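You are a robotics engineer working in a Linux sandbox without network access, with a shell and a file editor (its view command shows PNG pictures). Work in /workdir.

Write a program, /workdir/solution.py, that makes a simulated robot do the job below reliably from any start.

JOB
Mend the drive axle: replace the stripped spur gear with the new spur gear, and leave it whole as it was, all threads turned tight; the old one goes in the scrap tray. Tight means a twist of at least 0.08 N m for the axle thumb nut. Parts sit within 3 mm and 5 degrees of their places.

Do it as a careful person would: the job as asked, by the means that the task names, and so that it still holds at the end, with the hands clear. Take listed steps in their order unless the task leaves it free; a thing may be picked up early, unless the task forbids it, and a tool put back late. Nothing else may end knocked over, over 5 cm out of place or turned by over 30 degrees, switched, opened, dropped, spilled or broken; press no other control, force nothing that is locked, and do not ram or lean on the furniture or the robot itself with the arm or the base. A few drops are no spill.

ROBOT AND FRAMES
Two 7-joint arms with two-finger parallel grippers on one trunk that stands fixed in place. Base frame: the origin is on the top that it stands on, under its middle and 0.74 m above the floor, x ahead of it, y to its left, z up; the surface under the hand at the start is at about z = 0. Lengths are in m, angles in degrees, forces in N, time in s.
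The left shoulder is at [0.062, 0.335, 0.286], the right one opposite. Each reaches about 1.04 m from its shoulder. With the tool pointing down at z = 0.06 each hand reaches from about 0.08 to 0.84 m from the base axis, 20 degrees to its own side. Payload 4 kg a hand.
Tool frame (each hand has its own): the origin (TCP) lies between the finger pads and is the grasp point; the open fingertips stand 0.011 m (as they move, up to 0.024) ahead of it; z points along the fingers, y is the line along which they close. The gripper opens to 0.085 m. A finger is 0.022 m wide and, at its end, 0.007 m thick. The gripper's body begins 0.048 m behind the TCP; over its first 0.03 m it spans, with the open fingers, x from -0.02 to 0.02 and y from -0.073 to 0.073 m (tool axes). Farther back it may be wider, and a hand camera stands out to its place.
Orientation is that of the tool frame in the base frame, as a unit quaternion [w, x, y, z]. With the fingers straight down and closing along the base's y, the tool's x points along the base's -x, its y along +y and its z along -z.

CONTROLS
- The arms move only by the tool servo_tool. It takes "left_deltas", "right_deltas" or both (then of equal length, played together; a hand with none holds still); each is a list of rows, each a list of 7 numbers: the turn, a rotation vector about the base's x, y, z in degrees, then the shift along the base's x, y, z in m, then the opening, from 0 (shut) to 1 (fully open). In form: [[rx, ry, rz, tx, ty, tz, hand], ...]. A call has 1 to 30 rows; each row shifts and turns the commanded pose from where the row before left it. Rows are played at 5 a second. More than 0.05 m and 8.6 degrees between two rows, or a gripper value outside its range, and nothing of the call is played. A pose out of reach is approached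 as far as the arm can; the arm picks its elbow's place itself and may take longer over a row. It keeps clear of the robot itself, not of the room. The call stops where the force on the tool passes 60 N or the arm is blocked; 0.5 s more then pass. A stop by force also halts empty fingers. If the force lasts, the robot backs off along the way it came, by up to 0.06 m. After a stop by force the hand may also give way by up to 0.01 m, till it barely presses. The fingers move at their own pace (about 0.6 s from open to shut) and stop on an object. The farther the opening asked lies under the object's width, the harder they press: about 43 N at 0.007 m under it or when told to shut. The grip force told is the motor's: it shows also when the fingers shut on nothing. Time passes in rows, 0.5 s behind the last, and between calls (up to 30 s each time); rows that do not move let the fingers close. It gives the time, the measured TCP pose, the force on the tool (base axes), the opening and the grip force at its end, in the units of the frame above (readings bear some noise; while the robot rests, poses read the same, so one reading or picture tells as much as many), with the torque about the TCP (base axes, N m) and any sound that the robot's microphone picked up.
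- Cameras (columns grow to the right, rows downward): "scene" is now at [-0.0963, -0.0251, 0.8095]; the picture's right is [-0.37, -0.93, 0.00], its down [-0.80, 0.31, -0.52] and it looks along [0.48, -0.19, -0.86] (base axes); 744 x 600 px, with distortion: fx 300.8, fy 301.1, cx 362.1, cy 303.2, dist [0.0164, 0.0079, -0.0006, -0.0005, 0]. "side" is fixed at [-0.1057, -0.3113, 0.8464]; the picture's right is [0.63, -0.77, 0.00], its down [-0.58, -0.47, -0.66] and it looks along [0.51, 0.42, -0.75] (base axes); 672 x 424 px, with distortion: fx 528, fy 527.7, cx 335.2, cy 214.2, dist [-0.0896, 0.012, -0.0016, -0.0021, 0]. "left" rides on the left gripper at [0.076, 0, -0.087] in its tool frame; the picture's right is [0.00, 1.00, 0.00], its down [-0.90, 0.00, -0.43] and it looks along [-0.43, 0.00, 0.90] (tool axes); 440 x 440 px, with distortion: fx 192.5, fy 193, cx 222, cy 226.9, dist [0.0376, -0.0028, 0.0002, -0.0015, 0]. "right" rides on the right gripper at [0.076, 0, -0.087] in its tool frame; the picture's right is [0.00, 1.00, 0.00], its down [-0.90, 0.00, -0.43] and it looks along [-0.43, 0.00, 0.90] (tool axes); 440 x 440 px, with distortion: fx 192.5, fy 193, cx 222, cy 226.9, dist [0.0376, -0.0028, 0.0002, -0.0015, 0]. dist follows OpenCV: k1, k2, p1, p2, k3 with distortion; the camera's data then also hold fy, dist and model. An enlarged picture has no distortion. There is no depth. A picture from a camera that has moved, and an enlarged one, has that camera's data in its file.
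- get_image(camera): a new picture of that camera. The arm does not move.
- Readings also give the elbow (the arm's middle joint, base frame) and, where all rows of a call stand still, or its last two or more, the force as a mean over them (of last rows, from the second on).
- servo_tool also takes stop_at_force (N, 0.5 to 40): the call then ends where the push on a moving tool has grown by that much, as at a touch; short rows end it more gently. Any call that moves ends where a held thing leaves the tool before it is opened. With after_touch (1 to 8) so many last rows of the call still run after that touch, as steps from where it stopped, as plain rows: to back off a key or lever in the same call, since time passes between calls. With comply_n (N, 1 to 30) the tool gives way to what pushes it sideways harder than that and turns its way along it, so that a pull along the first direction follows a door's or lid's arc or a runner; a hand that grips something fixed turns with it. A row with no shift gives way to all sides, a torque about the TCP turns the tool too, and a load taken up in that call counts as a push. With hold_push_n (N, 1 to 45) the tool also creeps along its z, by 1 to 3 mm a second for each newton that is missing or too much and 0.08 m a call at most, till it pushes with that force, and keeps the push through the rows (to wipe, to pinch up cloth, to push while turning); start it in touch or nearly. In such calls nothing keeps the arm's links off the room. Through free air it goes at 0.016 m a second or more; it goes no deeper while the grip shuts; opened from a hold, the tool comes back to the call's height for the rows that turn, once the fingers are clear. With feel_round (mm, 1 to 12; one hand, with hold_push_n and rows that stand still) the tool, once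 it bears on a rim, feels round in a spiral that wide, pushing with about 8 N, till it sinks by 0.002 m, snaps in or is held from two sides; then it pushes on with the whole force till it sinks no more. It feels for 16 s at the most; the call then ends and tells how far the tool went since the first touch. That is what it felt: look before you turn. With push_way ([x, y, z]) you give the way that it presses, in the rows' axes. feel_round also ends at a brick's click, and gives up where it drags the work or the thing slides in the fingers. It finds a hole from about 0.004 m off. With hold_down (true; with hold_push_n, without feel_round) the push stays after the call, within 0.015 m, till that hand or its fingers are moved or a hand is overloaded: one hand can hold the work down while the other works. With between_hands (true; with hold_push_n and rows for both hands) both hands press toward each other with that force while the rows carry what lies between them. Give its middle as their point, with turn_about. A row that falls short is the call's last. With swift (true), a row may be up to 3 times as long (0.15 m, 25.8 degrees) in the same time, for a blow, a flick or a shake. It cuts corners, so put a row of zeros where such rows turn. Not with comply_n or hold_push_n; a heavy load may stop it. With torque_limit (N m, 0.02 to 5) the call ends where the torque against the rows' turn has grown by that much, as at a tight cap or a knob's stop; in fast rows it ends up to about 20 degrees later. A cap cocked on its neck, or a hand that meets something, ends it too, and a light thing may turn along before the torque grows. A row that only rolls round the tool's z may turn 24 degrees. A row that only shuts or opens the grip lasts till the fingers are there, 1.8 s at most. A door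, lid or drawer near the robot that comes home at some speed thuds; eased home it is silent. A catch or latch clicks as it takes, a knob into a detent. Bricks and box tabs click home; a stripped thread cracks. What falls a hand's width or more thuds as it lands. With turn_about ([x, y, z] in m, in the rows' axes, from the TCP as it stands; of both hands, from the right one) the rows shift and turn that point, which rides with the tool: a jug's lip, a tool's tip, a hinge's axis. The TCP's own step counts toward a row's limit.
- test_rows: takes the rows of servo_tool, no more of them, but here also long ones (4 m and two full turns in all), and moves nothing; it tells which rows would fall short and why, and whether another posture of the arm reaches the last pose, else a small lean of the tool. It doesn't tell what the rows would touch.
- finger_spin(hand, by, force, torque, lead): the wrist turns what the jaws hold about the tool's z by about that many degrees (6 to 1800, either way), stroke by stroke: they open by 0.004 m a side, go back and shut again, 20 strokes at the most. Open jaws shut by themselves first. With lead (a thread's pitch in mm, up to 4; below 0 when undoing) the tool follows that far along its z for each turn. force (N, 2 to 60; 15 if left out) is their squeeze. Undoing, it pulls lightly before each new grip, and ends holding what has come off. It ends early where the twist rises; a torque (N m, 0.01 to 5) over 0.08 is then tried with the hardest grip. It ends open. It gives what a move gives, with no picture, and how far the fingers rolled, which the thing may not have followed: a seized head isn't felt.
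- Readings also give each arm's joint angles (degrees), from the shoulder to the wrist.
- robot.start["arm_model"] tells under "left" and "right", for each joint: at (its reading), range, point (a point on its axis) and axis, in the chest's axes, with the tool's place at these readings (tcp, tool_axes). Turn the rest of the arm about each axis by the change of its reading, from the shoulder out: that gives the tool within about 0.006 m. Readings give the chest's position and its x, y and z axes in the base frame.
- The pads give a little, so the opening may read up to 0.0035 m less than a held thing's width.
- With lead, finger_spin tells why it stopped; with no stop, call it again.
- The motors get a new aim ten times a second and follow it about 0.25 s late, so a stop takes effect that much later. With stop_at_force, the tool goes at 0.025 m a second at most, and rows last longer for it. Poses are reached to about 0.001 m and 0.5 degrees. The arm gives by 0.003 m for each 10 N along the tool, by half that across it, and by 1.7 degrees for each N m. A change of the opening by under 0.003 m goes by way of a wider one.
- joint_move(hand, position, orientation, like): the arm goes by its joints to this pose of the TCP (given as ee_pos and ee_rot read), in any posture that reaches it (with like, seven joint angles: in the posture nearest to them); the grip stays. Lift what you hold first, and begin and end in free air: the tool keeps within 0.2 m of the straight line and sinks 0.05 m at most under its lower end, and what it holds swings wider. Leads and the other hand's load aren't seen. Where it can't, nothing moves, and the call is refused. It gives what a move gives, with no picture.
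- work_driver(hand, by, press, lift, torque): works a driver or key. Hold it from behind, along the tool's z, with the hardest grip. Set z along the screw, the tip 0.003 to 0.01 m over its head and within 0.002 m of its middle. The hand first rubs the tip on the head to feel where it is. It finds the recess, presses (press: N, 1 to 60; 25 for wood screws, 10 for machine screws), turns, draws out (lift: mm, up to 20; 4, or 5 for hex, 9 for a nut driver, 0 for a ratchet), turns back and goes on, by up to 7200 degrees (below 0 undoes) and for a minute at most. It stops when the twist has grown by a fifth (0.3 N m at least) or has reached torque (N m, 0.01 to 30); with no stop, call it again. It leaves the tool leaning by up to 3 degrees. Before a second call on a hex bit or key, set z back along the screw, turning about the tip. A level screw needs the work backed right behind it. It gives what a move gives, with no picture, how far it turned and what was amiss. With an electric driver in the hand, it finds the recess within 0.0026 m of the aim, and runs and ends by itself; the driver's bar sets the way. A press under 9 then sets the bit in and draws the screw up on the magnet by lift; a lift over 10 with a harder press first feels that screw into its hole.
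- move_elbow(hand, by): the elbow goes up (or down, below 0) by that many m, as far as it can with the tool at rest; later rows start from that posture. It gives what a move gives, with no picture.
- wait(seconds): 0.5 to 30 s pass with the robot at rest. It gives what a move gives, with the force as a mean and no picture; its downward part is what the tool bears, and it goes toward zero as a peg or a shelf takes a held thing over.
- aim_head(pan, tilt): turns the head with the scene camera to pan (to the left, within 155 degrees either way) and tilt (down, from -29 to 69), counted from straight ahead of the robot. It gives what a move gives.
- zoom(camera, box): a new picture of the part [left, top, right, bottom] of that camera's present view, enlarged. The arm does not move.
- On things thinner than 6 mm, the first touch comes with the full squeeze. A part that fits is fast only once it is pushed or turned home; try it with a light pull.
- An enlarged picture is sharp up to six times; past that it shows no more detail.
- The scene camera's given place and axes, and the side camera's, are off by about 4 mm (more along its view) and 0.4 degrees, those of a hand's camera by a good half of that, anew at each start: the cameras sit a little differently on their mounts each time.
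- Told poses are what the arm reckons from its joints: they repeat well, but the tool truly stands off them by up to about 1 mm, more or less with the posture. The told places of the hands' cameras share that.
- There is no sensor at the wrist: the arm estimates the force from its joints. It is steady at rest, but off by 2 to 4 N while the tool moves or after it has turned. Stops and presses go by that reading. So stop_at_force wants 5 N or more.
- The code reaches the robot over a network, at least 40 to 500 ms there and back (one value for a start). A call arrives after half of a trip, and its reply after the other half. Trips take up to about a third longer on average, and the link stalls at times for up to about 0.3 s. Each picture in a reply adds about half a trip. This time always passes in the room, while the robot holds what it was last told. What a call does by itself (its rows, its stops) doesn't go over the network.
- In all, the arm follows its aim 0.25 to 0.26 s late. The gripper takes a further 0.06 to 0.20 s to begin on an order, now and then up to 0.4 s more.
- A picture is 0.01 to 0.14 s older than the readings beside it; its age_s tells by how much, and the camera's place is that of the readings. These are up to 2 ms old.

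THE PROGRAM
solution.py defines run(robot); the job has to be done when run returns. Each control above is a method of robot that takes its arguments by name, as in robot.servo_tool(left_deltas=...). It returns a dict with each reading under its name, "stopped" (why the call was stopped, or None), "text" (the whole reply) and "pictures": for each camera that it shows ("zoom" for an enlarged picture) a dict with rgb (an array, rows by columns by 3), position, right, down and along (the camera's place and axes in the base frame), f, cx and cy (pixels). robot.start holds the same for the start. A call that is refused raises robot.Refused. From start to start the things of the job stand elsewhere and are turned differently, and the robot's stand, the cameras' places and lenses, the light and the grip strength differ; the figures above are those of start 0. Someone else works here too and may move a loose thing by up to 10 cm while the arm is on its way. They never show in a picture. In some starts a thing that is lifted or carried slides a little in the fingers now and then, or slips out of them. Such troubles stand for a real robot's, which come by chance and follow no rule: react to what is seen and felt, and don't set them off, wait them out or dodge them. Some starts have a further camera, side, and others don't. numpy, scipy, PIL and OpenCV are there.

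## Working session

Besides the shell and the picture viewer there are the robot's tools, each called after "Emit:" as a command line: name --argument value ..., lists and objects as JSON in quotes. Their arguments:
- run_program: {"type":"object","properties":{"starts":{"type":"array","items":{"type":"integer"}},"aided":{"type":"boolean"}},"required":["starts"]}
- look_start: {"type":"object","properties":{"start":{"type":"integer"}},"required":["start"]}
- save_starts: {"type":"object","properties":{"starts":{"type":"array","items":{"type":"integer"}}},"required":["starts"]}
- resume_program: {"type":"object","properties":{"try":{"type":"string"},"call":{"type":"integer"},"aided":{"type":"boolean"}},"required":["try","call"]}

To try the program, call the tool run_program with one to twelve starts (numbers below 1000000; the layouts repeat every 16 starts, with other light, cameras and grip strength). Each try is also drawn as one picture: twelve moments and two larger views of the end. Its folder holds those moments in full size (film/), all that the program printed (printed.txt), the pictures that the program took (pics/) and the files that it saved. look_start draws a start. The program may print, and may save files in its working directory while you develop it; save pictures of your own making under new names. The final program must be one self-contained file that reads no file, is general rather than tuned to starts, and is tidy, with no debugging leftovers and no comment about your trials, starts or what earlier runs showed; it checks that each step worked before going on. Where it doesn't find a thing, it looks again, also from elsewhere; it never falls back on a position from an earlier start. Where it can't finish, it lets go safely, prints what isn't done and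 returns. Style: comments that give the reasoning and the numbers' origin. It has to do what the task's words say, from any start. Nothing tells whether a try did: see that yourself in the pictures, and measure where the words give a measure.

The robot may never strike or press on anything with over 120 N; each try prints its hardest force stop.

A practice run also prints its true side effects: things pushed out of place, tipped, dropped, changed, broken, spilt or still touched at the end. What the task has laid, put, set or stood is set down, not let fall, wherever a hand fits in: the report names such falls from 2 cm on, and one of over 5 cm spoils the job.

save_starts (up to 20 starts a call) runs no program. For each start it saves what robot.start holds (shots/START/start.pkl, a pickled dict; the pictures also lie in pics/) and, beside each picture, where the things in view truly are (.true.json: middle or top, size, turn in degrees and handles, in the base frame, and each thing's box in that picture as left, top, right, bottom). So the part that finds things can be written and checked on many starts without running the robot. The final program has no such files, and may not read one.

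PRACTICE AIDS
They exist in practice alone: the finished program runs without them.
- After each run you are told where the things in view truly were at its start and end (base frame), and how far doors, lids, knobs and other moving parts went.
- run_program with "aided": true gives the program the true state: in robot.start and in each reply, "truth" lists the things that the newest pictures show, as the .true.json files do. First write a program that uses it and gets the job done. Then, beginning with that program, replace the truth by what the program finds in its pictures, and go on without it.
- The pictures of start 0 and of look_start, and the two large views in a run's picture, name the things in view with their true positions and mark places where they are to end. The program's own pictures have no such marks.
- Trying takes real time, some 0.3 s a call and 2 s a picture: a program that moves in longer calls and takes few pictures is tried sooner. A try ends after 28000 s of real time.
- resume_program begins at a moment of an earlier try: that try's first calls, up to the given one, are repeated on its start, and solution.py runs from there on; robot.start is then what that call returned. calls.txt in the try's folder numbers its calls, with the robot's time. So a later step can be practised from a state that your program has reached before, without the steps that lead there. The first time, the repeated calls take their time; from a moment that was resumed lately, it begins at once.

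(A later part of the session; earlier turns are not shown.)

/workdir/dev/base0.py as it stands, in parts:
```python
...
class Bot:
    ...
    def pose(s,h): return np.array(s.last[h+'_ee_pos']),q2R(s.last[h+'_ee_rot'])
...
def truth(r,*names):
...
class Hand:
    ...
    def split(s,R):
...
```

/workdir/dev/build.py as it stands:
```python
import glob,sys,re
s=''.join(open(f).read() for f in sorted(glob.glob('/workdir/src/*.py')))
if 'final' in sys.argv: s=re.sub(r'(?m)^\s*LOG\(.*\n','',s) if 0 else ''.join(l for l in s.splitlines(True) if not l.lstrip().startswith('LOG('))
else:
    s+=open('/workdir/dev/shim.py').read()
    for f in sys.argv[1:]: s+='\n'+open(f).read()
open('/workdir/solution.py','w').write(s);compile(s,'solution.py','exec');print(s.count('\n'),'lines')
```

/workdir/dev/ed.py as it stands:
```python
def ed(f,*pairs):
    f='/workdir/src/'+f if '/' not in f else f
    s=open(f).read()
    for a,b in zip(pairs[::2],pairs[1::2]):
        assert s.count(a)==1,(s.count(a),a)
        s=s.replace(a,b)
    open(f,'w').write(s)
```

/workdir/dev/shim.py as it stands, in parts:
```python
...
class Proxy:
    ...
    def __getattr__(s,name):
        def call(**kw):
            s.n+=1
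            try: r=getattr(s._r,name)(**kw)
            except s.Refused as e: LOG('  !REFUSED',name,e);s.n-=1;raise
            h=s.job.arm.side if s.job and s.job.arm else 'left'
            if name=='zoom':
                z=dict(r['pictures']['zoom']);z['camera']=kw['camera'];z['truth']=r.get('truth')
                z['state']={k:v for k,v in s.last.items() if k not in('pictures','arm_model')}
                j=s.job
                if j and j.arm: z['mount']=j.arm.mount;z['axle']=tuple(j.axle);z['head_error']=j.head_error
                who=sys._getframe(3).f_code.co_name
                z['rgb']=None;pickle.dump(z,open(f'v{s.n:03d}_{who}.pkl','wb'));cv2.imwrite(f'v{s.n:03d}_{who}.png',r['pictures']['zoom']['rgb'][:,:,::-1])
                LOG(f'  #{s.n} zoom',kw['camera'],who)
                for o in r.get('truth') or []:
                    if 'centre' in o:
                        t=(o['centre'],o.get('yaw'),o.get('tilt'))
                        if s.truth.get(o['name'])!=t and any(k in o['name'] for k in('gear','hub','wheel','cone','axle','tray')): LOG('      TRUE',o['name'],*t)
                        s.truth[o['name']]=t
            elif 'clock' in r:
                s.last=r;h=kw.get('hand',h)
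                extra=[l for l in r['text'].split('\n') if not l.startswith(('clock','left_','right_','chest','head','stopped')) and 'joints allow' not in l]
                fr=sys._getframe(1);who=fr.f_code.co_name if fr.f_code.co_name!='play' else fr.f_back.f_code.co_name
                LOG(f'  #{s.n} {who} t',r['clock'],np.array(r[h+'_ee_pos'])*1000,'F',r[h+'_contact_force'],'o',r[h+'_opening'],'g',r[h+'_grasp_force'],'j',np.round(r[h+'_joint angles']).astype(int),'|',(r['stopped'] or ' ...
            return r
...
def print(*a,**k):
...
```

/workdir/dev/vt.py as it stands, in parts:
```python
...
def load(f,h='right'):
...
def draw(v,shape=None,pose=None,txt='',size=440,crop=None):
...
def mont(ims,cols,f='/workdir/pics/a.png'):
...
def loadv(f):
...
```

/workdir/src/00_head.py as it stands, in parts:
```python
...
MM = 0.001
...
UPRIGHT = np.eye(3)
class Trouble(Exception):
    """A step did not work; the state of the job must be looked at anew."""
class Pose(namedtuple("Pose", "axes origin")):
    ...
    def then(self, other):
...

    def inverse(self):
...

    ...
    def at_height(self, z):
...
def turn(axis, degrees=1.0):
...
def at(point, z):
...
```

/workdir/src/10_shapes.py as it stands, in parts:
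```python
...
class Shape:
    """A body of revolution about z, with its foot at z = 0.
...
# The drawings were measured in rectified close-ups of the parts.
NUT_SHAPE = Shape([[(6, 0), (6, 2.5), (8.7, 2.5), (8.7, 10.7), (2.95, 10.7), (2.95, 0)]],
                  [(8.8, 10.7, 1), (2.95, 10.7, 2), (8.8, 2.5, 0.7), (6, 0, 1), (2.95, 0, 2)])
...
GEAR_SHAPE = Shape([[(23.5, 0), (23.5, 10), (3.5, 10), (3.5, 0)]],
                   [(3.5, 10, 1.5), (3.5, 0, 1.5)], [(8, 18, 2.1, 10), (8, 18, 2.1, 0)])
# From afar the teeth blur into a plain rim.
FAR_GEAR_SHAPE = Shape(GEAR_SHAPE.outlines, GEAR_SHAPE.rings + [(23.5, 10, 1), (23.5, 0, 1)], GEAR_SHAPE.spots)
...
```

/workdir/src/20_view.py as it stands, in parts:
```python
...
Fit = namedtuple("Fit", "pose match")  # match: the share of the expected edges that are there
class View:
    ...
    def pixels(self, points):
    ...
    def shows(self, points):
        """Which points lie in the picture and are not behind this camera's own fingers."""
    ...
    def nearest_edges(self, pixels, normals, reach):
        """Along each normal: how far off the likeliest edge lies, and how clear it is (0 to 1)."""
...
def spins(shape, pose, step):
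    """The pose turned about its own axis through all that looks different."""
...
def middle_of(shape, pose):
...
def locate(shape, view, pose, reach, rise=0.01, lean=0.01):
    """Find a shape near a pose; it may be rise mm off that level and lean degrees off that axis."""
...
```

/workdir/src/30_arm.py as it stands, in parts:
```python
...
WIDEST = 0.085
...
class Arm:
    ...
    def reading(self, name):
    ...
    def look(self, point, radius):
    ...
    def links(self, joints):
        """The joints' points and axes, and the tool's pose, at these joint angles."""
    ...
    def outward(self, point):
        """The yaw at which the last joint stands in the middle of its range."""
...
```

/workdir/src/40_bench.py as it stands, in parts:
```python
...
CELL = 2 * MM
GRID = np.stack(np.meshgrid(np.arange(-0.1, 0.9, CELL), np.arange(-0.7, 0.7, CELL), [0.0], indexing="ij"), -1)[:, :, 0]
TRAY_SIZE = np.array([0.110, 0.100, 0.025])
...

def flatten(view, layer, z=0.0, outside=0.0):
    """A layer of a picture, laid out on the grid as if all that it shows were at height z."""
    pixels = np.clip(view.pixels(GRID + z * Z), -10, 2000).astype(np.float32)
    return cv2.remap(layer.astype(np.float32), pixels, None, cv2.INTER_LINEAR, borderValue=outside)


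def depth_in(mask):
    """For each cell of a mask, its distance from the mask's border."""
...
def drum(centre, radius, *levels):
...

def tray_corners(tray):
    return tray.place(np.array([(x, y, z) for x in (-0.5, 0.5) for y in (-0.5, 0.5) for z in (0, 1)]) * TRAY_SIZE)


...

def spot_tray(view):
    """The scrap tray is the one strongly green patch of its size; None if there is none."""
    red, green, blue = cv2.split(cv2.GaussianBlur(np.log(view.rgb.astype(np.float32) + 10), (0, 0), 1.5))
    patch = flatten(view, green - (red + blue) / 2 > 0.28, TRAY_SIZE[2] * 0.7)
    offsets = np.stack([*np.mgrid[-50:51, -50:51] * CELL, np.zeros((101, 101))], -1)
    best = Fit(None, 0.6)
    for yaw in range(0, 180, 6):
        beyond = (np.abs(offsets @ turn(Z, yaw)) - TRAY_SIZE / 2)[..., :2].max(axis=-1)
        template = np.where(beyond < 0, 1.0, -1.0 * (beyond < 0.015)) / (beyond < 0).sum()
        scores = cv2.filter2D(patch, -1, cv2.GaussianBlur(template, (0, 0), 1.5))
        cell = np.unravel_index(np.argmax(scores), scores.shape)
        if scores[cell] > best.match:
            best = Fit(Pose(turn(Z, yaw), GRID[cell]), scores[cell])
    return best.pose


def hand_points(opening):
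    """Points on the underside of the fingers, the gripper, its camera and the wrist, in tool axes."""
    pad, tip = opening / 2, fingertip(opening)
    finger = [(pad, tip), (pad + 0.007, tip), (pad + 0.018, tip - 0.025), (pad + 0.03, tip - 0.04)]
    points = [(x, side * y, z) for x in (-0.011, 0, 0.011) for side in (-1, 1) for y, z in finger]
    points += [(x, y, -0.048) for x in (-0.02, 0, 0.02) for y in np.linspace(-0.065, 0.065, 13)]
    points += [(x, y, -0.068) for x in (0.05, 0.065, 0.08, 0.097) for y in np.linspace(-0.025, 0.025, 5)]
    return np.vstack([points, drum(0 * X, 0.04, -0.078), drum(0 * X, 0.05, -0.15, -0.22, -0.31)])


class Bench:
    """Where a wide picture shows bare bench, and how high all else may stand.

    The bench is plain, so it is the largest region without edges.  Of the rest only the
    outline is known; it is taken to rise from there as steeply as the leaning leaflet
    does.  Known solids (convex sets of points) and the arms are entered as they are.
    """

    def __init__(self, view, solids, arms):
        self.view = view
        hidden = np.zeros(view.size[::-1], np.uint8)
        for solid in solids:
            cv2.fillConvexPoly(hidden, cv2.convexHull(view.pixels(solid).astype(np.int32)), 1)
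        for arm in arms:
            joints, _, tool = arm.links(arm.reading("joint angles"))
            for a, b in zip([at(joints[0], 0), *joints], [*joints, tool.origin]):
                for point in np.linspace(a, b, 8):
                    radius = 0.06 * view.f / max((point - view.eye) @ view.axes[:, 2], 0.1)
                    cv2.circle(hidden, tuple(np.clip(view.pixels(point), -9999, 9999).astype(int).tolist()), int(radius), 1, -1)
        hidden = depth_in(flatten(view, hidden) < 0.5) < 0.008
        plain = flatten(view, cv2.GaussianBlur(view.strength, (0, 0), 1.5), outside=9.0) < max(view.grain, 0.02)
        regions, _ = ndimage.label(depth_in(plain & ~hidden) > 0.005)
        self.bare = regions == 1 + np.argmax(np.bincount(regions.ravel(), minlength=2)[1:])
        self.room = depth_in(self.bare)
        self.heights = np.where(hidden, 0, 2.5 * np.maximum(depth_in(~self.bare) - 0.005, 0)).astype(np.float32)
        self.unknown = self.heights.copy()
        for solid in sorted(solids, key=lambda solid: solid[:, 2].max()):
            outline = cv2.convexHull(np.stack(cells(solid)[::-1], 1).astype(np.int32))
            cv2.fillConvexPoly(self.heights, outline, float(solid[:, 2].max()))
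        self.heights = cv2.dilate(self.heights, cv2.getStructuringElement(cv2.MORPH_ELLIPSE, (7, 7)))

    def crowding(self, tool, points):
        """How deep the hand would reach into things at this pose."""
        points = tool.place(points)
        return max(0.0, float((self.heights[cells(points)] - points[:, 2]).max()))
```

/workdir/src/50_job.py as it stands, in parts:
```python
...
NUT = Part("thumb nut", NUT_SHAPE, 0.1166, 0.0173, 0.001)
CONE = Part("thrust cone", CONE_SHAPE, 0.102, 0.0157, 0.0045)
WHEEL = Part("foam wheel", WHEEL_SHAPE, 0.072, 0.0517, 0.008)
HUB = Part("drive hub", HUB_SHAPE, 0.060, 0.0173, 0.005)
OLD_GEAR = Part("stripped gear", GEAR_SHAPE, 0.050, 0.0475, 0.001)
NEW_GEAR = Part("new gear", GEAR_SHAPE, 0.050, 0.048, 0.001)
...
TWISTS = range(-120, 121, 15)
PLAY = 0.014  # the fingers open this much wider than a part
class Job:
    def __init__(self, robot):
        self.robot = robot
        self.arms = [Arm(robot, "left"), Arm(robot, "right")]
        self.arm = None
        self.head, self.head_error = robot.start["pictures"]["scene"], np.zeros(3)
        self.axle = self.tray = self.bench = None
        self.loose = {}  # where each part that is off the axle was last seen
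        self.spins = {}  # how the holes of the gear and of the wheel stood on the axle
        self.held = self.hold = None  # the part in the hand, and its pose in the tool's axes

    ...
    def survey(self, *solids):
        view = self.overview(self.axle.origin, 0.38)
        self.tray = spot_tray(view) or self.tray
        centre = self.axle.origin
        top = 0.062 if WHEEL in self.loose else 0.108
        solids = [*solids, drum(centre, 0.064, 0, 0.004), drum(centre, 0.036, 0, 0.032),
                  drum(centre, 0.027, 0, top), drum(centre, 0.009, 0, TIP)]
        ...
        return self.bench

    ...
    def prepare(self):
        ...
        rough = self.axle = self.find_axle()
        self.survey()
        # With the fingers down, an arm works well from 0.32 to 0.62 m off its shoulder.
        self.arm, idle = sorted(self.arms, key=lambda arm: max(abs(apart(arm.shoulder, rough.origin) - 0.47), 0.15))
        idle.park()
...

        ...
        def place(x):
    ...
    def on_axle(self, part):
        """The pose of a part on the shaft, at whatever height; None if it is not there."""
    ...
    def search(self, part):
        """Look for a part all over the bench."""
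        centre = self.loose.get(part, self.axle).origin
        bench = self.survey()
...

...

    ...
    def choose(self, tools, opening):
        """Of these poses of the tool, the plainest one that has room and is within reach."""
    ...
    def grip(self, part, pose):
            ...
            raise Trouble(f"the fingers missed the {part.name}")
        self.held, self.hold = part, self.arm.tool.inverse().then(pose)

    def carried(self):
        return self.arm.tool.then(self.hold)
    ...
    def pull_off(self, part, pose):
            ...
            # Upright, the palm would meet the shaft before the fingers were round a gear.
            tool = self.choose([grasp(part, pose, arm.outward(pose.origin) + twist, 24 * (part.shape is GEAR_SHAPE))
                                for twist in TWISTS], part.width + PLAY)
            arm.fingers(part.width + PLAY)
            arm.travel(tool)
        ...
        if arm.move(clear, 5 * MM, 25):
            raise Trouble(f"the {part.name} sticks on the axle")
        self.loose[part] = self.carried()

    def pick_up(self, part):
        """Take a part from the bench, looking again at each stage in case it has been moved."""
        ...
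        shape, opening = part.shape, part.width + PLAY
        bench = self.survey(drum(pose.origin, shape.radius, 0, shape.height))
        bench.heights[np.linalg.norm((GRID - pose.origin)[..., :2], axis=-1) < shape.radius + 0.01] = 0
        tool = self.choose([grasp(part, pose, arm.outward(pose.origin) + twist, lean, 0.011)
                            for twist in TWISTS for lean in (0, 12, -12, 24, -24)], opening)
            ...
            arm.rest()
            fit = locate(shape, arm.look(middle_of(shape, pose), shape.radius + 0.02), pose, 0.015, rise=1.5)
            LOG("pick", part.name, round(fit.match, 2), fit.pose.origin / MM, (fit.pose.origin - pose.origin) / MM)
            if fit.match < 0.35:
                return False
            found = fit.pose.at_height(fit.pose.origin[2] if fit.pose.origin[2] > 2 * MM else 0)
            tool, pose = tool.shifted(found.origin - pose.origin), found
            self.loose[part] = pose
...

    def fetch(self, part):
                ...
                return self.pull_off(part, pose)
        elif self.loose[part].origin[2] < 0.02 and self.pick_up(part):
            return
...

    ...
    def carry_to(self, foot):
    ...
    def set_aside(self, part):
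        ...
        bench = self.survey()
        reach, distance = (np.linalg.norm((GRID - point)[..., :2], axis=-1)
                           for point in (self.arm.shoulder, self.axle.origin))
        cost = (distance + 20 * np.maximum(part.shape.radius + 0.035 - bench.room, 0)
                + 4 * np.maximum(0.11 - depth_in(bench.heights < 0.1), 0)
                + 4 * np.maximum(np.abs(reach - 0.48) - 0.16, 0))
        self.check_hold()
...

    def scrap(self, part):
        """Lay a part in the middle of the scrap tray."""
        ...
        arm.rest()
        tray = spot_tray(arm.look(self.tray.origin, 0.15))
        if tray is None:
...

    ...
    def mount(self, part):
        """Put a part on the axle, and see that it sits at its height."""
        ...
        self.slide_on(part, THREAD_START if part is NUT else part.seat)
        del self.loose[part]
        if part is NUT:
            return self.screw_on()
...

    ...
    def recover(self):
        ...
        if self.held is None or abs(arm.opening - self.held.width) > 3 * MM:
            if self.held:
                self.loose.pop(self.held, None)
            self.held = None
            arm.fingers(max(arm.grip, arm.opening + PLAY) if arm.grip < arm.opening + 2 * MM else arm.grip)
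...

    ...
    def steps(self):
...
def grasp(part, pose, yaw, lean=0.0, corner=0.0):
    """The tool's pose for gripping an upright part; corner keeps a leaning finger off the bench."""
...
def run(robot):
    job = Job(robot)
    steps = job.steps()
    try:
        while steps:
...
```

View /workdir/pics/a.png

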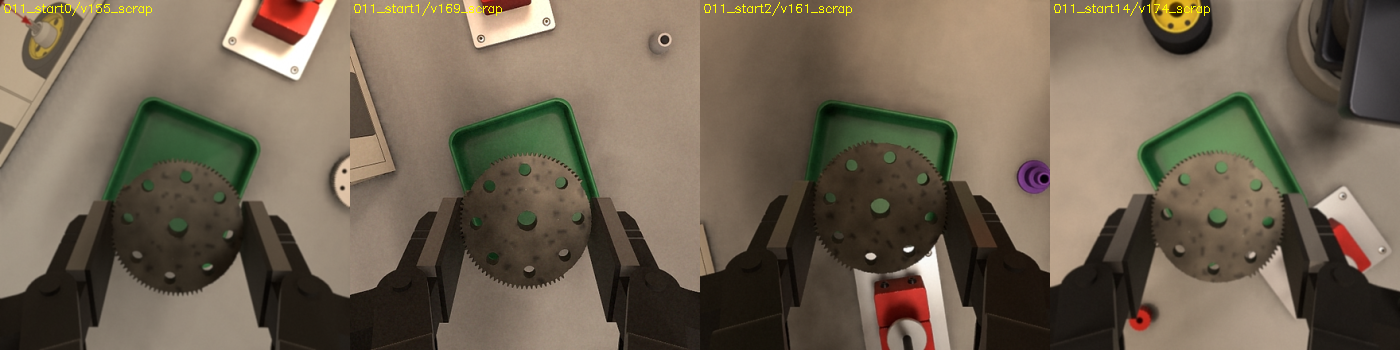

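```bash
cd /workdir && python - <<'E'
exec(open('/workdir/dev/ed.py').read())
s=open('src/40_bench.py').read()
a=s.index('def spot_tray');b=s.index('def hand_points')
s=s[:a]+'''def cover(view, solids):
    """The pixels that these solids (convex sets of points) take up."""
    mask = np.zeros(view.size[::-1], np.uint8)
    for solid in solids:
        cv2.fillConvexPoly(mask, cv2.convexHull(np.clip(view.pixels(solid), -5000, 5000).astype(np.int32)), 1)
    return mask


def spot_tray(view, *in_front):
    """The scrap tray is the one strongly green patch of its size; None if there is none."""
    red, green, blue = cv2.split(cv2.GaussianBlur(np.log(view.rgb.astype(np.float32) + 10), (0, 0), 1.5))
    greenness = green - (red + blue) / 2
    level = 0.7 * TRAY_SIZE[2]
    seen = flatten(view, 1 - cover(view, in_front), level) * view.shows(GRID + level * Z)
    patch = seen * flatten(view, greenness > np.median(greenness) + 0.28, level)
    offsets = np.stack([*np.mgrid[-50:51, -50:51] * CELL, np.zeros((101, 101))], -1)
    best = Fit(None, 0.25 if in_front else 0.5)
    for yaw in range(0, 180, 6):
        beyond = (np.abs(offsets @ turn(Z, yaw)) - TRAY_SIZE / 2)[..., :2].max(axis=-1)
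        inside, border = np.clip(0.5 - beyond / 0.006, 0, 1), 1.0 * (np.abs(beyond - 0.012) < 0.009)
        scores = (cv2.filter2D(patch, -1, 2 * inside - border) - cv2.filter2D(seen, -1, inside)) / inside.sum()
        cell = np.unravel_index(np.argmax(scores), scores.shape)
        if scores[cell] > best.match:
            best = Fit(Pose(turn(Z, yaw), GRID[cell]), scores[cell])
    return best.pose


'''+s[b:]
a=s.index('        self.view = view\n');b=s.index('        hidden = depth_in(flatten')
s=s[:a]+'''        limbs = []
        for arm in arms:
            joints, _, tool = arm.links(arm.reading("joint angles"))
            ends = [drum(end, 0.055, end[2] - 0.03, end[2] + 0.04) for end in (at(joints[0], 0.03), *joints, tool.origin)]
            limbs += [np.vstack(pair) for pair in zip(ends, ends[1:])]
        hidden = cover(view, solids + limbs)
'''+s[b:]
s=s.replace('''    def crowding(self''','''    def clear(self, centre, radius):
        """Take what the hand is reaching for off the map."""
        self.heights[distances(centre) < radius] = 0

    def crowding(self''').replace('''def flatten(''','''def distances(point):
    return np.linalg.norm((GRID - point)[..., :2], axis=-1)


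def flatten(''').replace('2.5 * np.maximum(depth_in(~self.bare) - 0.005, 0))','np.clip(2.5 * (depth_in(~self.bare) - 0.005), 0, 0.27))').replace('Known solids (convex sets of points) and','Known solids and')
s=s.replace('''def tray_corners''','''def bulk(shape, pose):
    return pose.place(drum(0 * Z, shape.radius + MM, 0, shape.height))


def tray_corners''')
open('src/40_bench.py','w').write(s)
ed('50_job.py','''        tray = spot_tray(arm.look(self.tray.origin, 0.15))''','''        tray = spot_tray(arm.look(self.tray.origin, 0.18), bulk(part.shape, self.carried()))''',
'''        self.survey()
        tool = self.carry_to(at(self.tray''','''        self.survey().clear(self.tray.origin, 0.05)
        tool = self.carry_to(at(self.tray''',
'''        bench = self.survey(drum(pose.origin, shape.radius, 0, shape.height))
        bench.heights[np.linalg.norm((GRID - pose.origin)[..., :2], axis=-1) < shape.radius + 0.01] = 0
''','''        self.survey(bulk(shape, pose)).clear(middle_of(shape, pose), shape.radius + 0.01)
''',
'''        reach, distance = (np.linalg.norm((GRID - point)[..., :2], axis=-1)
                           for point in (self.arm.shoulder, self.axle.origin))
        cost = (distance + 20''','''        cost = (distances(self.axle.origin) + 20''','np.abs(reach - 0.48)','np.abs(distances(self.arm.shoulder) - 0.48)','0.11 - depth_in','0.09 - depth_in',
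'''            tool = self.choose([grasp(part, pose, arm.outward(pose.origin) + twist, 24 * (part.shape is GEAR_SHAPE))
                                for twist in TWISTS], part.width + PLAY)
''','''            tool = grasp(part, pose, arm.outward(pose.origin))
            if part.shape is GEAR_SHAPE:
                self.bench.clear(pose.origin, 0.05)
                tool = self.choose([grasp(part, pose, arm.outward(pose.origin) + twist, 24) for twist in TWISTS], part.width + PLAY)
''',
'''            raise Trouble(f"the {part.name} sticks on the axle")
        self.loose[part] = self.carried()
''','''            raise Trouble(f"the {part.name} sticks on the axle")
''','''        del self.loose[part]
''','','''        self.held, self.hold = part, self.arm.tool.inverse().then(pose)
''','''        self.held, self.hold = part, self.arm.tool.inverse().then(pose)
        self.loose.pop(part, None)
''','top = 0.062 if WHEEL in self.loose else','top = 0.062 if WHEEL in (self.held, *self.loose) else',
'''        elif self.loose[part].origin[2] < 0.02 and self.pick_up(part):''','''        elif self.pick_up(part):''',
'''            if self.held:
                self.loose.pop(self.held, None)
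''','''            if self.held:
                self.lost_at = arm.tool
''','''        centre = self.loose.get(part, self.axle).origin''','''        centre = self.loose.get(part, self.lost_at or self.axle).origin''',
'''self.tray = self.bench = None''','''self.tray = self.bench = self.lost_at = None''',
'''            fit = locate(shape, arm.look(middle_of(shape, pose), shape.radius + 0.02), pose, 0.015, rise=1.5)
''','''            view = arm.look(middle_of(shape, pose), shape.radius + 0.02)
            fit = locate(shape, view, pose, 0.015, rise=2)
''','''            found = fit.pose.at_height(fit.pose.origin[2] if fit.pose.origin[2] > 2 * MM else 0)
''','''            found = fit.pose if fit.pose.origin[2] > 2.5 * MM else locate(shape, view, fit.pose.at_height(0), 3 * MM).pose
''','''    steps = job.steps()
''','''    steps = job.steps()
''')
E
cat >> dev/shim.py <<'E'
_persist=Job.persist;_steps=Job.steps;RESUME=None
_P=[NUT,CONE,WHEEL,HUB,OLD_GEAR,NEW_GEAR]
def _t(p): return None if p is None else (p.axes.tolist(),p.origin.tolist())
def _u(p): return None if p is None else Pose(np.array(p[0]),np.array(p[1]))
def _persist2(j,step,*parts):
    j.k=getattr(j,'k',-1)+1
    if j.arm:
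        st=dict(k=j.k,side=j.arm.side,mount=j.arm.mount.tolist(),he=j.head_error.tolist(),axle=_t(j.axle),tray=_t(j.tray),
            loose={p.name:_t(v) for p,v in j.loose.items()},spins={p.name:j.spins[p.shape] for p in _P if p.shape in j.spins})
        open(f'state{j.k:02d}_call{j.robot.n}.py','w').write(f'RESUME={st!r}\nRESUME["n"]={j.robot.n}\n')
    return _persist(j,step,*parts)
def _steps2(j):
    s=_steps(j);r=RESUME
    if not r: return s
    j.k=r['k']-1;j.arm=[a for a in j.arms if a.side==r['side']][0];j.arm.mount=np.array(r['mount']);j.head_error=np.array(r['he']);j.axle=_u(r['axle']);j.tray=_u(r['tray'])
    j.arm.grip=min(j.arm.opening,WIDEST);j.robot.n=r['n']+4
    for p in _P:
        if p.name in r['loose']: j.loose[p]=_u(r['loose'][p.name])
        if p.name in r['spins']: j.spins[p.shape]=r['spins'][p.name]
    j.survey()
    return s[r['k']:]
Job.persist=_persist2;Job.steps=_steps2;_run2=run
def run(robot):
    if RESUME:
        r=robot.wait(seconds=0.5);r['pictures']={c:robot.get_image(camera=c)['pictures'][c] for c in('left','right','scene')}
        r['arm_model']=robot.start.get('arm_model') or ARM_MODEL;robot.start=r
    _run2(robot)
E
python - <<'E'
import pickle
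open('/workdir/dev/shim.py','a').write('ARM_MODEL='+repr(pickle.load(open('/workdir/shots/0/start.pkl','rb'))['arm_model'])+'\n')
E
cat > dev/t3.py <<'E'
exec(open('dev/vt.py').read())
for s in (0,1,2,14):
    v=loadv(sorted(glob.glob(f'runs/011_start{s}/*scrap.pkl'))[0]);t=time.time()
    c=Pose(UPRIGHT,v.tool.place(np.array([0,0,.022])))
    print(spot_tray(v,bulk(GEAR_SHAPE,c)).origin/MM,time.time()-t,[getattr(spot_tray(loadv(f)),'origin',0)/MM for f in sorted(glob.glob(f'runs/011_start{s}/*survey.pkl'))[1:7:2]],v.truth['scrap tray']['centre'])
E
python dev/t3.py; python dev/build.py; head -5 runs/011_start0/calls.txt; tail -2 runs/011_start0/calls.txt; tail -3 runs/011_start0/log.txt | cut -c1-80
```

```text
1248 lines
1 0.1 s zoom
2 3.3 s zoom
3 7.0 s joint_move
4 10.9 s joint_move
5 18.9 s joint_move
189 505.0 s servo_tool
190 505.3 s zoom
  #189 rest t 505.0 [395.7 104.5 177.7] F [-0.2, -1.2, -1.6] o 0.0481 g 36.6 j [
  #190 zoom left scrap
PRINT Stopped, as the scrap tray is no longer there. Not done: lay the stripped Traceback (most recent call last):
  File "/workdir/dev/t3.py", line 5, in <module>
    print(spot_tray(v,bulk(GEAR_SHAPE,c)).origin/MM,time.time()-t,[getattr(spot_tray(loadv(f)),'origin',0)/MM for f in sorted(glob.glob(f'runs/011_start{s}/*survey.pkl'))[1:7:2]],v.truth['scrap tray']['centre'])
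          ~~~~~~~~~^^^^^^^^^^^^^^^^^^^^^^
  File "/workdir/src/40_bench.py", line 60, in spot_tray
    seen = flatten(view, 1 - cover(view, in_front), level) * view.shows(GRID + level * Z)
                                                             ~~~~~~~~~~^^^^^^^^^^^^^^^^^^
  File "/workdir/src/20_view.py", line 56, in shows
    cuts = (box[:, None] - eye) / rays
           ~~~~~~~~~~~~~~~~~~~~~^~~~~~
ValueError: operands could not be broadcast together with shapes (2,1,3) (500,700,3) 
```

```bash
cd /workdir && python - <<'E'
exec(open('/workdir/dev/ed.py').read())
ed('20_view.py','cuts = (box[:, None] - eye) / rays','cuts = np.array([(corner - eye) / rays for corner in box])')
E
python dev/t3.py; python dev/build.py
```

```text
[400.  96.   0.] 1.209670066833496 [array([400.,  96.,   0.]), array([400.,  96.,   0.]), array([400.,  96.,   0.])] [0.397, 0.095, 0.013]
[296.  94.   0.] 1.1767165660858154 [array([298.,  96.,   0.]), array([298.,  96.,   0.]), array([298.,  96.,   0.])] [0.297, 0.095, 0.013]
1248 linesTraceback (most recent call last):
  File "/workdir/dev/t3.py", line 5, in <module>
    print(spot_tray(v,bulk(GEAR_SHAPE,c)).origin/MM,time.time()-t,[getattr(spot_tray(loadv(f)),'origin',0)/MM for f in sorted(glob.glob(f'runs/011_start{s}/*survey.pkl'))[1:7:2]],v.truth['scrap tray']['centre'])
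          ^^^^^^^^^^^^^^^^^^^^^^^^^^^^^^^^^^^^^^
AttributeError: 'NoneType' object has no attribute 'origin'
```

```bash
cd /workdir && sed -i 's/0.25 if in_front else 0.5/0.12 if in_front else 0.5/; s/^    return best.pose$/    LOG("tray", round(float(best.match), 2), best.pose and best.pose.origin \/ MM)\n    return best.pose/' src/40_bench.py && python dev/t3.py | grep tray | tr '\n' ' '; python dev/build.py
```

```text
tray 0.36 [400.  96.   0.] tray 0.93 [400.  96.   0.] tray 0.93 [400.  96.   0.] tray 0.93 [400.  96.   0.] tray 0.34 [296.  94.   0.] tray 0.93 [298.  96.   0.] tray 0.93 [298.  96.   0.] tray 0.93 [298.  96.   0.] tray 0.24 [ 280. -236.    0.] tray 0.85 [ 280. -234.    0.] tray 0.94 [ 280. -234.    0.] tray 0.94 [ 280. -234.    0.] tray 0.32 [124. -86.   0.] tray 0.91 [126. -86.   0.] tray 0.93 [126. -86.   0.] tray 0.93 [126. -86.   0.] 1249 lines
```

```bash
cd /workdir && cat > dev/t4.py <<'E'
exec(open('dev/vt.py').read())
def ring(v,c,r,z,reach=3,spot=None):
    x=np.array([r,z,0,spot[1] if spot else 0,spot[2] if spot else 0],float)
    def pts(x):
        if spot:
            a=np.repeat(np.arange(spot[0])*2*np.pi/spot[0],14)+np.radians(x[4]);b=np.tile(np.arange(14)*2*np.pi/14,spot[0])
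            P=np.stack([x[3]*np.cos(a)+x[0]*np.cos(b),x[3]*np.sin(a)+x[0]*np.sin(b),x[1]+0*a],1)
        else:
            b=np.arange(72)*2*np.pi/72;P=np.stack([x[0]*np.cos(b),x[0]*np.sin(b),x[1]+0*b],1)
        P=P*MM+c+v.axes[:,0]*x[2]*MM;T=np.stack([-np.sin(b),np.cos(b),0*b],1)
        px=v.pixels(P);al=v.pixels(P+1e-4*T)-px;n=al[:,::-1]*[1,-1];return px,n/np.linalg.norm(n,axis=1,keepdims=True)
    for re in (reach,2,1.5):
        px,n=pts(x);o,cl=v.nearest_edges(px,n,re);e=px+n*o[:,None];x0=x.copy()
        x=least_squares(lambda x:np.r_[((pts(x)[0]-e)*n).sum(1)*np.sqrt(cl),(x-x0)*[.3,.3,2,.3,.01]],x,loss='cauchy',f_scale=re/3).x
    return np.r_[x[[0,1,3]],v.nearest_edges(*pts(x),1)[1].mean()]
runs=sorted(glob.glob('runs/011_*'))
for part,k in ((NUT,0),(CONE,-4),(WHEEL,-3),(HUB,-2),(OLD_GEAR,-1)):
    vs=[loadv(sorted(glob.glob(r+'/*on_axle.pkl'))[k]) for r in runs]
    for r,z,w in part.shape.rings:
        if z==0 and r<7: continue
        print(part.name,(r,z),*[ring(v,at(v.axle.origin,part.seat),r,z)[[0,1,3]] for v in vs])
    for n,p,r,z in part.shape.spots[:1]:
        print(part.name,(r,z,p),*[max((ring(v,at(v.axle.origin,part.seat),r,z,4,(n,p,a)) for a in np.arange(0,360/n,5)),key=lambda o:o[-1]) for v in vs])
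print('tip',*[ring(v,v.axle.origin,1.7,126)[[0,1,3]] for v in vs])
ims=[]
for part,k in ((NUT,0),(CONE,-4),(HUB,-2)):
    v=loadv(sorted(glob.glob(runs[1]+'/*on_axle.pkl'))[k]);ims.append(draw(v,part.shape,v.axle.at_height(part.seat),size=480,crop=100))
mont(ims,3)
E
python dev/t4.py
```

```text
thumb nut (8.8, 10.7) [ 8.88 11.47  0.61] [ 8.85 10.38  0.59] [ 8.98 10.79  0.56] [ 8.91 11.32  0.54]
thumb nut (2.95, 10.7) [ 2.91 10.98  0.95] [2.91 9.9  0.95] [ 2.89 10.46  0.83] [ 2.86 11.11  0.97]
thumb nut (8.8, 2.5) [8.88 3.01 0.42] [9.05 2.07 0.42] [8.91 2.65 0.44] [8.85 3.01 0.41]
thrust cone (5.55, 14) [ 5.57 13.82  0.79] [ 5.54 13.02  0.71] [ 5.55 13.91  0.77] [ 5.48 14.17  0.72]
thrust cone (3.6, 14) [ 3.5  13.46  0.69] [ 3.49 13.93  0.55] [ 3.48 13.5   0.72] [ 3.48 13.78  0.7 ]
thrust cone (7.75, 0) [8.08 0.3  0.52] [ 8.05 -0.61  0.48] [8.01 0.14 0.52] [7.97 0.38 0.55]
foam wheel (18, 33.8) [18.1  34.55  1.  ] [18.03 33.48  0.99] [18.13 34.25  1.  ] [17.95 34.08  1.  ]
foam wheel (16.5, 33.8) [16.46 34.44  0.93] [16.55 33.45  0.9 ] [16.49 34.1   0.94] [16.42 34.04  0.94]
foam wheel (5.7, 29.8) [ 5.9  30.5   0.86] [ 6.03 29.43  0.86] [ 5.9  30.12  0.82] [ 5.97 30.09  0.83]
foam wheel (25.7, 33.5) [25.41 33.61  0.94] [25.63 32.67  0.77] [25.44 33.23  0.97] [25.41 33.11  0.76]
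foam wheel (25.7, 0.3) [25.76  2.3   0.45] [25.93  0.9   0.45] [25.63  1.2   0.5 ] [25.83  1.14  0.5 ]
foam wheel (18, 0) [18.02 -0.36  0.11] [18.25 -0.27  0.19] [17.99  0.61  0.19] [18.04 -0.23  0.18]
foam wheel (2.35, 29.8, 12.8) [ 2.24 30.57 12.78  0.96] [ 2.37 29.52 12.82  0.97] [ 2.19 30.25 12.79  0.99] [ 2.3  30.08 12.72  0.99]
drive hub (3.5, 19) [ 3.44 19.38  0.58] [ 3.84 18.82  0.68] [ 3.49 18.64  0.63] [ 3.61 18.02  0.63]
drive hub (5.3, 18.4) [ 5.3  19.08  0.65] [ 5.19 19.25  0.54] [ 5.54 18.71  0.64] [ 5.3  19.34  0.42]
drive hub (8.7, 12) [ 8.77 12.36  0.73] [ 8.67 12.    0.66] [ 8.66 12.37  0.67] [ 8.61 11.85  0.51]
drive hub (13.5, 3) [13.44  4.04  0.84] [13.62  3.09  0.81] [13.57  3.32  0.77] [13.56  2.44  0.6 ]
drive hub (13.5, 0) [13.41 -0.22  0.56] [13.85  1.79  0.82] [13.75 -0.14  0.6 ] [13.96  1.38  0.86]
stripped gear (3.5, 10) [ 3.57 10.35  0.7 ] [3.79 9.46 0.67] [3.55 9.85 0.65] [ 3.71 10.04  0.68]
stripped gear (2.1, 10, 18) [ 2.06  9.9  17.97  0.81] [ 2.16  8.51 18.1   0.89] [ 2.06  9.47 17.98  0.91] [ 2.14  9.29 17.96  0.93]
tip [  1.7  126.09   0.95] [  1.86 125.54   0.3 ] [  1.75 125.92   0.83] [  1.69 126.47   0.46]
```

View /workdir/pics/a.png

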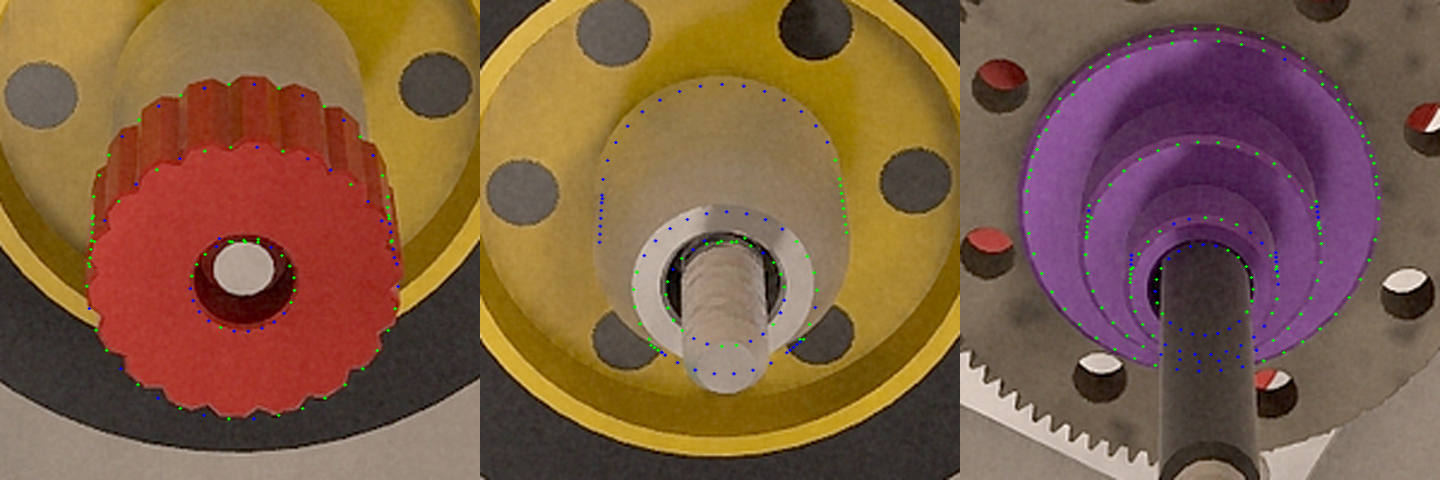

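```bash
cd /workdir && python - <<'E'
s=open('src/10_shapes.py').read()
a=s.index('NUT_SHAPE = ');b=s.index('# From afar')
s=s[:a]+'''NUT_SHAPE = Shape([[(6, 0), (6, 2.6), (8.8, 2.6), (8.8, 10.8), (2.9, 10.8), (2.9, 0)]],
                  [(8.9, 10.8, 1), (2.9, 10.8, 2), (8.9, 2.6, 0.7), (6, 0, 1), (2.9, 0, 2)])
CONE_SHAPE = Shape([[(8, 0), (8, 9), (5.55, 13.8), (3.5, 13.8), (3.5, 0)]],
                   [(5.55, 13.8, 1.5), (3.5, 13.8, 1.5), (8, 0, 1), (3.5, 0, 1.5)])
WHEEL_SHAPE = Shape([[(25.8, 0), (25.8, 33.9), (16.5, 33.9), (16.5, 29.9), (5.95, 29.9), (5.95, 0)]],
                    [(18.05, 33.9, 1.5), (16.5, 33.9, 0.7), (5.95, 29.9, 1.5), (25.5, 33.1, 0.3),
                     (25.8, 1.2, 0.5), (18.05, 0, 1.5), (5.95, 0, 1.5)], [(6, 12.8, 2.3, 29.9)])
HUB_SHAPE = Shape([[(13.55, 0), (13.55, 3.1), (8.7, 3.1), (8.7, 12), (5.35, 12), (5.35, 18.9), (3.55, 18.9), (3.55, 0)]],
                  [(3.55, 18.9, 1.5), (5.35, 18.9, 1), (8.7, 12, 0.7), (13.55, 3.1, 1), (13.55, 0, 1), (3.55, 0, 1.5)])
GEAR_SHAPE = Shape([[(23.5, 0), (23.5, 9.6), (3.6, 9.6), (3.6, 0)]],
                   [(3.6, 9.6, 1.5), (3.6, 0, 1.5)], [(8, 18, 2.1, 9.6), (8, 18, 2.1, 0)])
'''+s[b:]
open('src/10_shapes.py','w').write(s)
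E
python dev/build.py
```

```text
1249 lines
```

Emit:
run_program --starts '[2,14,6,4]' --aided true

```text
start 2: the program ran to its end; ended at 1696 s after 527 calls; force stops 0; side effects: none; picture: runs/012_start2/film.png
truly, at the start (base frame, m): new spur gear middle [0.282, -0.051, 0.005], turned -91.0 degrees; foam wheel middle [0.277, -0.12, 0.089], turned -90.0 degrees; thrust cone middle [0.277, -0.12, 0.109], turned -90.0 degrees; axle thumb nut middle [0.277, -0.12, 0.122], turned -90.0 degrees; stripped spur gear middle [0.277, -0.12, 0.055], turned -90.0 degrees; scrap top [0.28, -0.235, 0.004], turned -19.0 degrees; drive axle leaflet middle [0.508, 0.003, 0.133], turned -85.0 degrees; scrap tray middle [0.28, -0.235, 0.013], turned -19.0 degrees
truly, at the end (base frame, m): new spur gear middle [0.277, -0.12, 0.055], turned 0.0 degrees; foam wheel middle [0.278, -0.119, 0.089], turned -91.0 degrees; thrust cone middle [0.277, -0.12, 0.109], turned -92.0 degrees; axle thumb nut middle [0.277, -0.12, 0.122], turned 8.0 degrees; stripped spur gear middle [0.282, -0.236, 0.009], turned -35.0 degrees; scrap top [0.28, -0.235, 0.004], turned -19.0 degrees; scrap tray middle [0.28, -0.235, 0.013], turned -19.0 degrees; drive axle leaflet middle [0.508, 0.003, 0.133], turned -85.0 degrees; folded club t-shirt middle [0.02, -0.642, 0.031], turned -89.0 degrees; blue pit towel middle [0.291, -0.687, 0.021], its own corners [[0.255, -0.649, 0.001], [0.205, -0.758, 0.002], [0.441, -0.692, 0.001], [0.302, -0.578, 0.001]], 26% lying open; folded club t-shirt middle [0.023, -0.638, 0.01], turned -91.0 degrees
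Trying again: the arm did not get there (stopped in row 30 (left hand): the held thing left the tool; the commanded pose is now the measured one).
Trying again: the arm did not get there (stopped in row 30 (left hand): the held thing left the tool; the commanded pose is now the measured one).
Trying again: the arm did not get there (stopped in row 28 (left hand): the held thing left the tool; the commanded pose is now the measured one).
Trying again: the arm did not get there (stopped in row 28 (left hand): the held thing left the tool; the commanded pose is now the measured one).
The axle is mended and the stripped gear lies in the scrap tray.

start 14: the program ran to its end; ended at 954 s after 407 calls; force stops 0; side effects: none; picture: runs/012_start14/film.png
truly, at the start (base frame, m): new spur gear middle [0.317, -0.078, 0.005], turned -38.0 degrees; foam wheel middle [0.175, 0.005, 0.089], turned -45.0 degrees; thrust cone middle [0.175, 0.005, 0.109], turned -45.0 degrees; axle thumb nut middle [0.175, 0.005, 0.122], turned -45.0 degrees; stripped spur gear middle [0.175, 0.005, 0.055], turned -45.0 degrees; scrap top [0.124, -0.085, 0.004], turned 37.0 degrees; drive axle leaflet middle [0.34, 0.172, 0.133], turned -44.0 degrees; blue pit towel middle [0.585, -0.386, 0.021], its own corners [[0.533, -0.385, 0.001], [0.574, -0.498, 0.002], [0.695, -0.284, 0.001], [0.517, -0.302, 0.001]], 26% lying open; folded club t-shirt middle [0.362, -0.547, 0.031], turned -44.0 degrees; folded club t-shirt middle [0.361, -0.542, 0.01], turned -46.0 degrees
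truly, at the end (base frame, m): new spur gear middle [0.175, 0.005, 0.055], turned -46.0 degrees; foam wheel middle [0.175, 0.004, 0.089], turned -44.0 degrees; thrust cone middle [0.175, 0.005, 0.109], turned -44.0 degrees; axle thumb nut middle [0.175, 0.005, 0.122], turned -175.0 degrees; stripped spur gear middle [0.124, -0.086, 0.009], turned -100.0 degrees; scrap top [0.124, -0.085, 0.004], turned 37.0 degrees; scrap tray middle [0.124, -0.085, 0.013], turned 37.0 degrees; drive axle leaflet middle [0.34, 0.172, 0.133], turned -44.0 degrees; folded club t-shirt middle [0.362, -0.547, 0.031], turned -44.0 degrees; folded club t-shirt middle [0.361, -0.542, 0.01], turned -46.0 degrees
Trying again: the arm did not get there (out of reach).
Trying again: the drive hub slipped out.
The axle is mended and the stripped gear lies in the scrap tray.

start 6: the program ran to its end; ended at 467 s after 179 calls; force stops 0; side effects: ax worn is still touched; picture: runs/012_start6/film.png
truly, at the start (base frame, m): new spur gear middle [0.228, -0.254, 0.005], turned 69.0 degrees; foam wheel middle [0.175, 0.005, 0.089], turned -45.0 degrees; thrust cone middle [0.175, 0.005, 0.109], turned -45.0 degrees; axle thumb nut middle [0.175, 0.005, 0.122], turned -45.0 degrees; stripped spur gear middle [0.175, 0.005, 0.055], turned -45.0 degrees; scrap top [0.072, 0.136, 0.004], turned -42.0 degrees; drive axle leaflet middle [0.364, 0.165, 0.133], turned -47.0 degrees; blue pit towel middle [0.585, -0.386, 0.021], its own corners [[0.533, -0.385, 0.001], [0.574, -0.498, 0.002], [0.695, -0.284, 0.001], [0.517, -0.302, 0.001]], 26% lying open; folded club t-shirt middle [0.362, -0.547, 0.031], turned -44.0 degrees; folded club t-shirt middle [0.361, -0.542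, 0.01], turned -46.0 degrees
truly, at the end (base frame, m): new spur gear middle [0.228, -0.254, 0.005], turned 69.0 degrees; foam wheel middle [0.135, -0.16, 0.017], turned -56.0 degrees; thrust cone middle [0.097, -0.091, 0.007], turned -59.0 degrees; axle thumb nut middle [0.199, -0.114, 0.006], turned -163.0 degrees; stripped spur gear middle [0.174, 0.006, 0.162], turned -45.0 degrees; scrap top [0.072, 0.136, 0.004], turned -42.0 degrees; scrap tray middle [0.072, 0.136, 0.013], turned -42.0 degrees; drive axle leaflet middle [0.364, 0.165, 0.133], turned -47.0 degrees; upper wishbone middle [-0.082, 0.266, 0.004], turned -49.0 degrees; folded club t-shirt middle [0.362, -0.547, 0.031], turned -44.0 degrees; cross brace middle [-0.041, 0.341, 0.004], turned -40.0 degrees; folded club t-shirt middle [0.361, -0.542, 0.01], turned -46.0 degrees
Trying again: the place is out of reach.
Trying again: the place is out of reach.
Trying again: the place is out of reach.
Trying again: the place is out of reach.
Trying again: the place is out of reach.
Stopped, as the place is out of reach. Not done: lay the stripped gear in the scrap tray; put on the new gear; put on the drive hub; put on the foam wheel; put on the thrust cone; put on the thumb nut.

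start 4: the program ran to its end; ended at 1418 s after 490 calls; force stops 0; side effects: none; picture: runs/012_start4/film.png
truly, at the start (base frame, m): new spur gear middle [0.46, -0.146, 0.005], turned -131.0 degrees; foam wheel middle [0.377, -0.12, 0.089], turned -90.0 degrees; thrust cone middle [0.377, -0.12, 0.109], turned -90.0 degrees; axle thumb nut middle [0.377, -0.12, 0.122], turned -90.0 degrees; stripped spur gear middle [0.377, -0.12, 0.055], turned -90.0 degrees; scrap top [0.397, 0.045, 0.004], turned -87.0 degrees; drive axle leaflet middle [0.624, -0.034, 0.133], turned -86.0 degrees; scrap tray middle [0.397, 0.045, 0.013], turned -87.0 degrees; upper wishbone middle [0.38, 0.246, 0.004], turned -94.0 degrees; cross brace middle [0.462, 0.27, 0.004], turned -85.0 degrees
truly, at the end (base frame, m): new spur gear middle [0.377, -0.12, 0.055], turned -135.0 degrees; foam wheel middle [0.376, -0.12, 0.089], turned -90.0 degrees; thrust cone middle [0.377, -0.12, 0.109], turned -88.0 degrees; axle thumb nut middle [0.377, -0.12, 0.122], turned 95.0 degrees; stripped spur gear middle [0.398, 0.045, 0.009], turned -60.0 degrees; scrap top [0.397, 0.045, 0.004], turned -87.0 degrees; scrap tray middle [0.397, 0.045, 0.013], turned -87.0 degrees; drive axle leaflet middle [0.624, -0.034, 0.133], turned -86.0 degrees; folded club t-shirt middle [0.12, -0.642, 0.031], turned -89.0 degrees; folded club t-shirt middle [0.123, -0.638, 0.01], turned -91.0 degrees
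Trying again: the thrust cone does not come to stand.
Trying again: the arm did not get there (stopped in row 1 (left hand): the held thing left the tool; the commanded pose is now the measured one).
Trying again: the arm did not get there (stopped in row 30 (left hand): the held thing left the tool; the commanded pose is now the measured one).
Trying again: the arm did not get there (stopped in row 19 (left hand): the held thing left the tool; the commanded pose is now the measured one).
The axle is mended and the stripped gear lies in the scrap tray.
```

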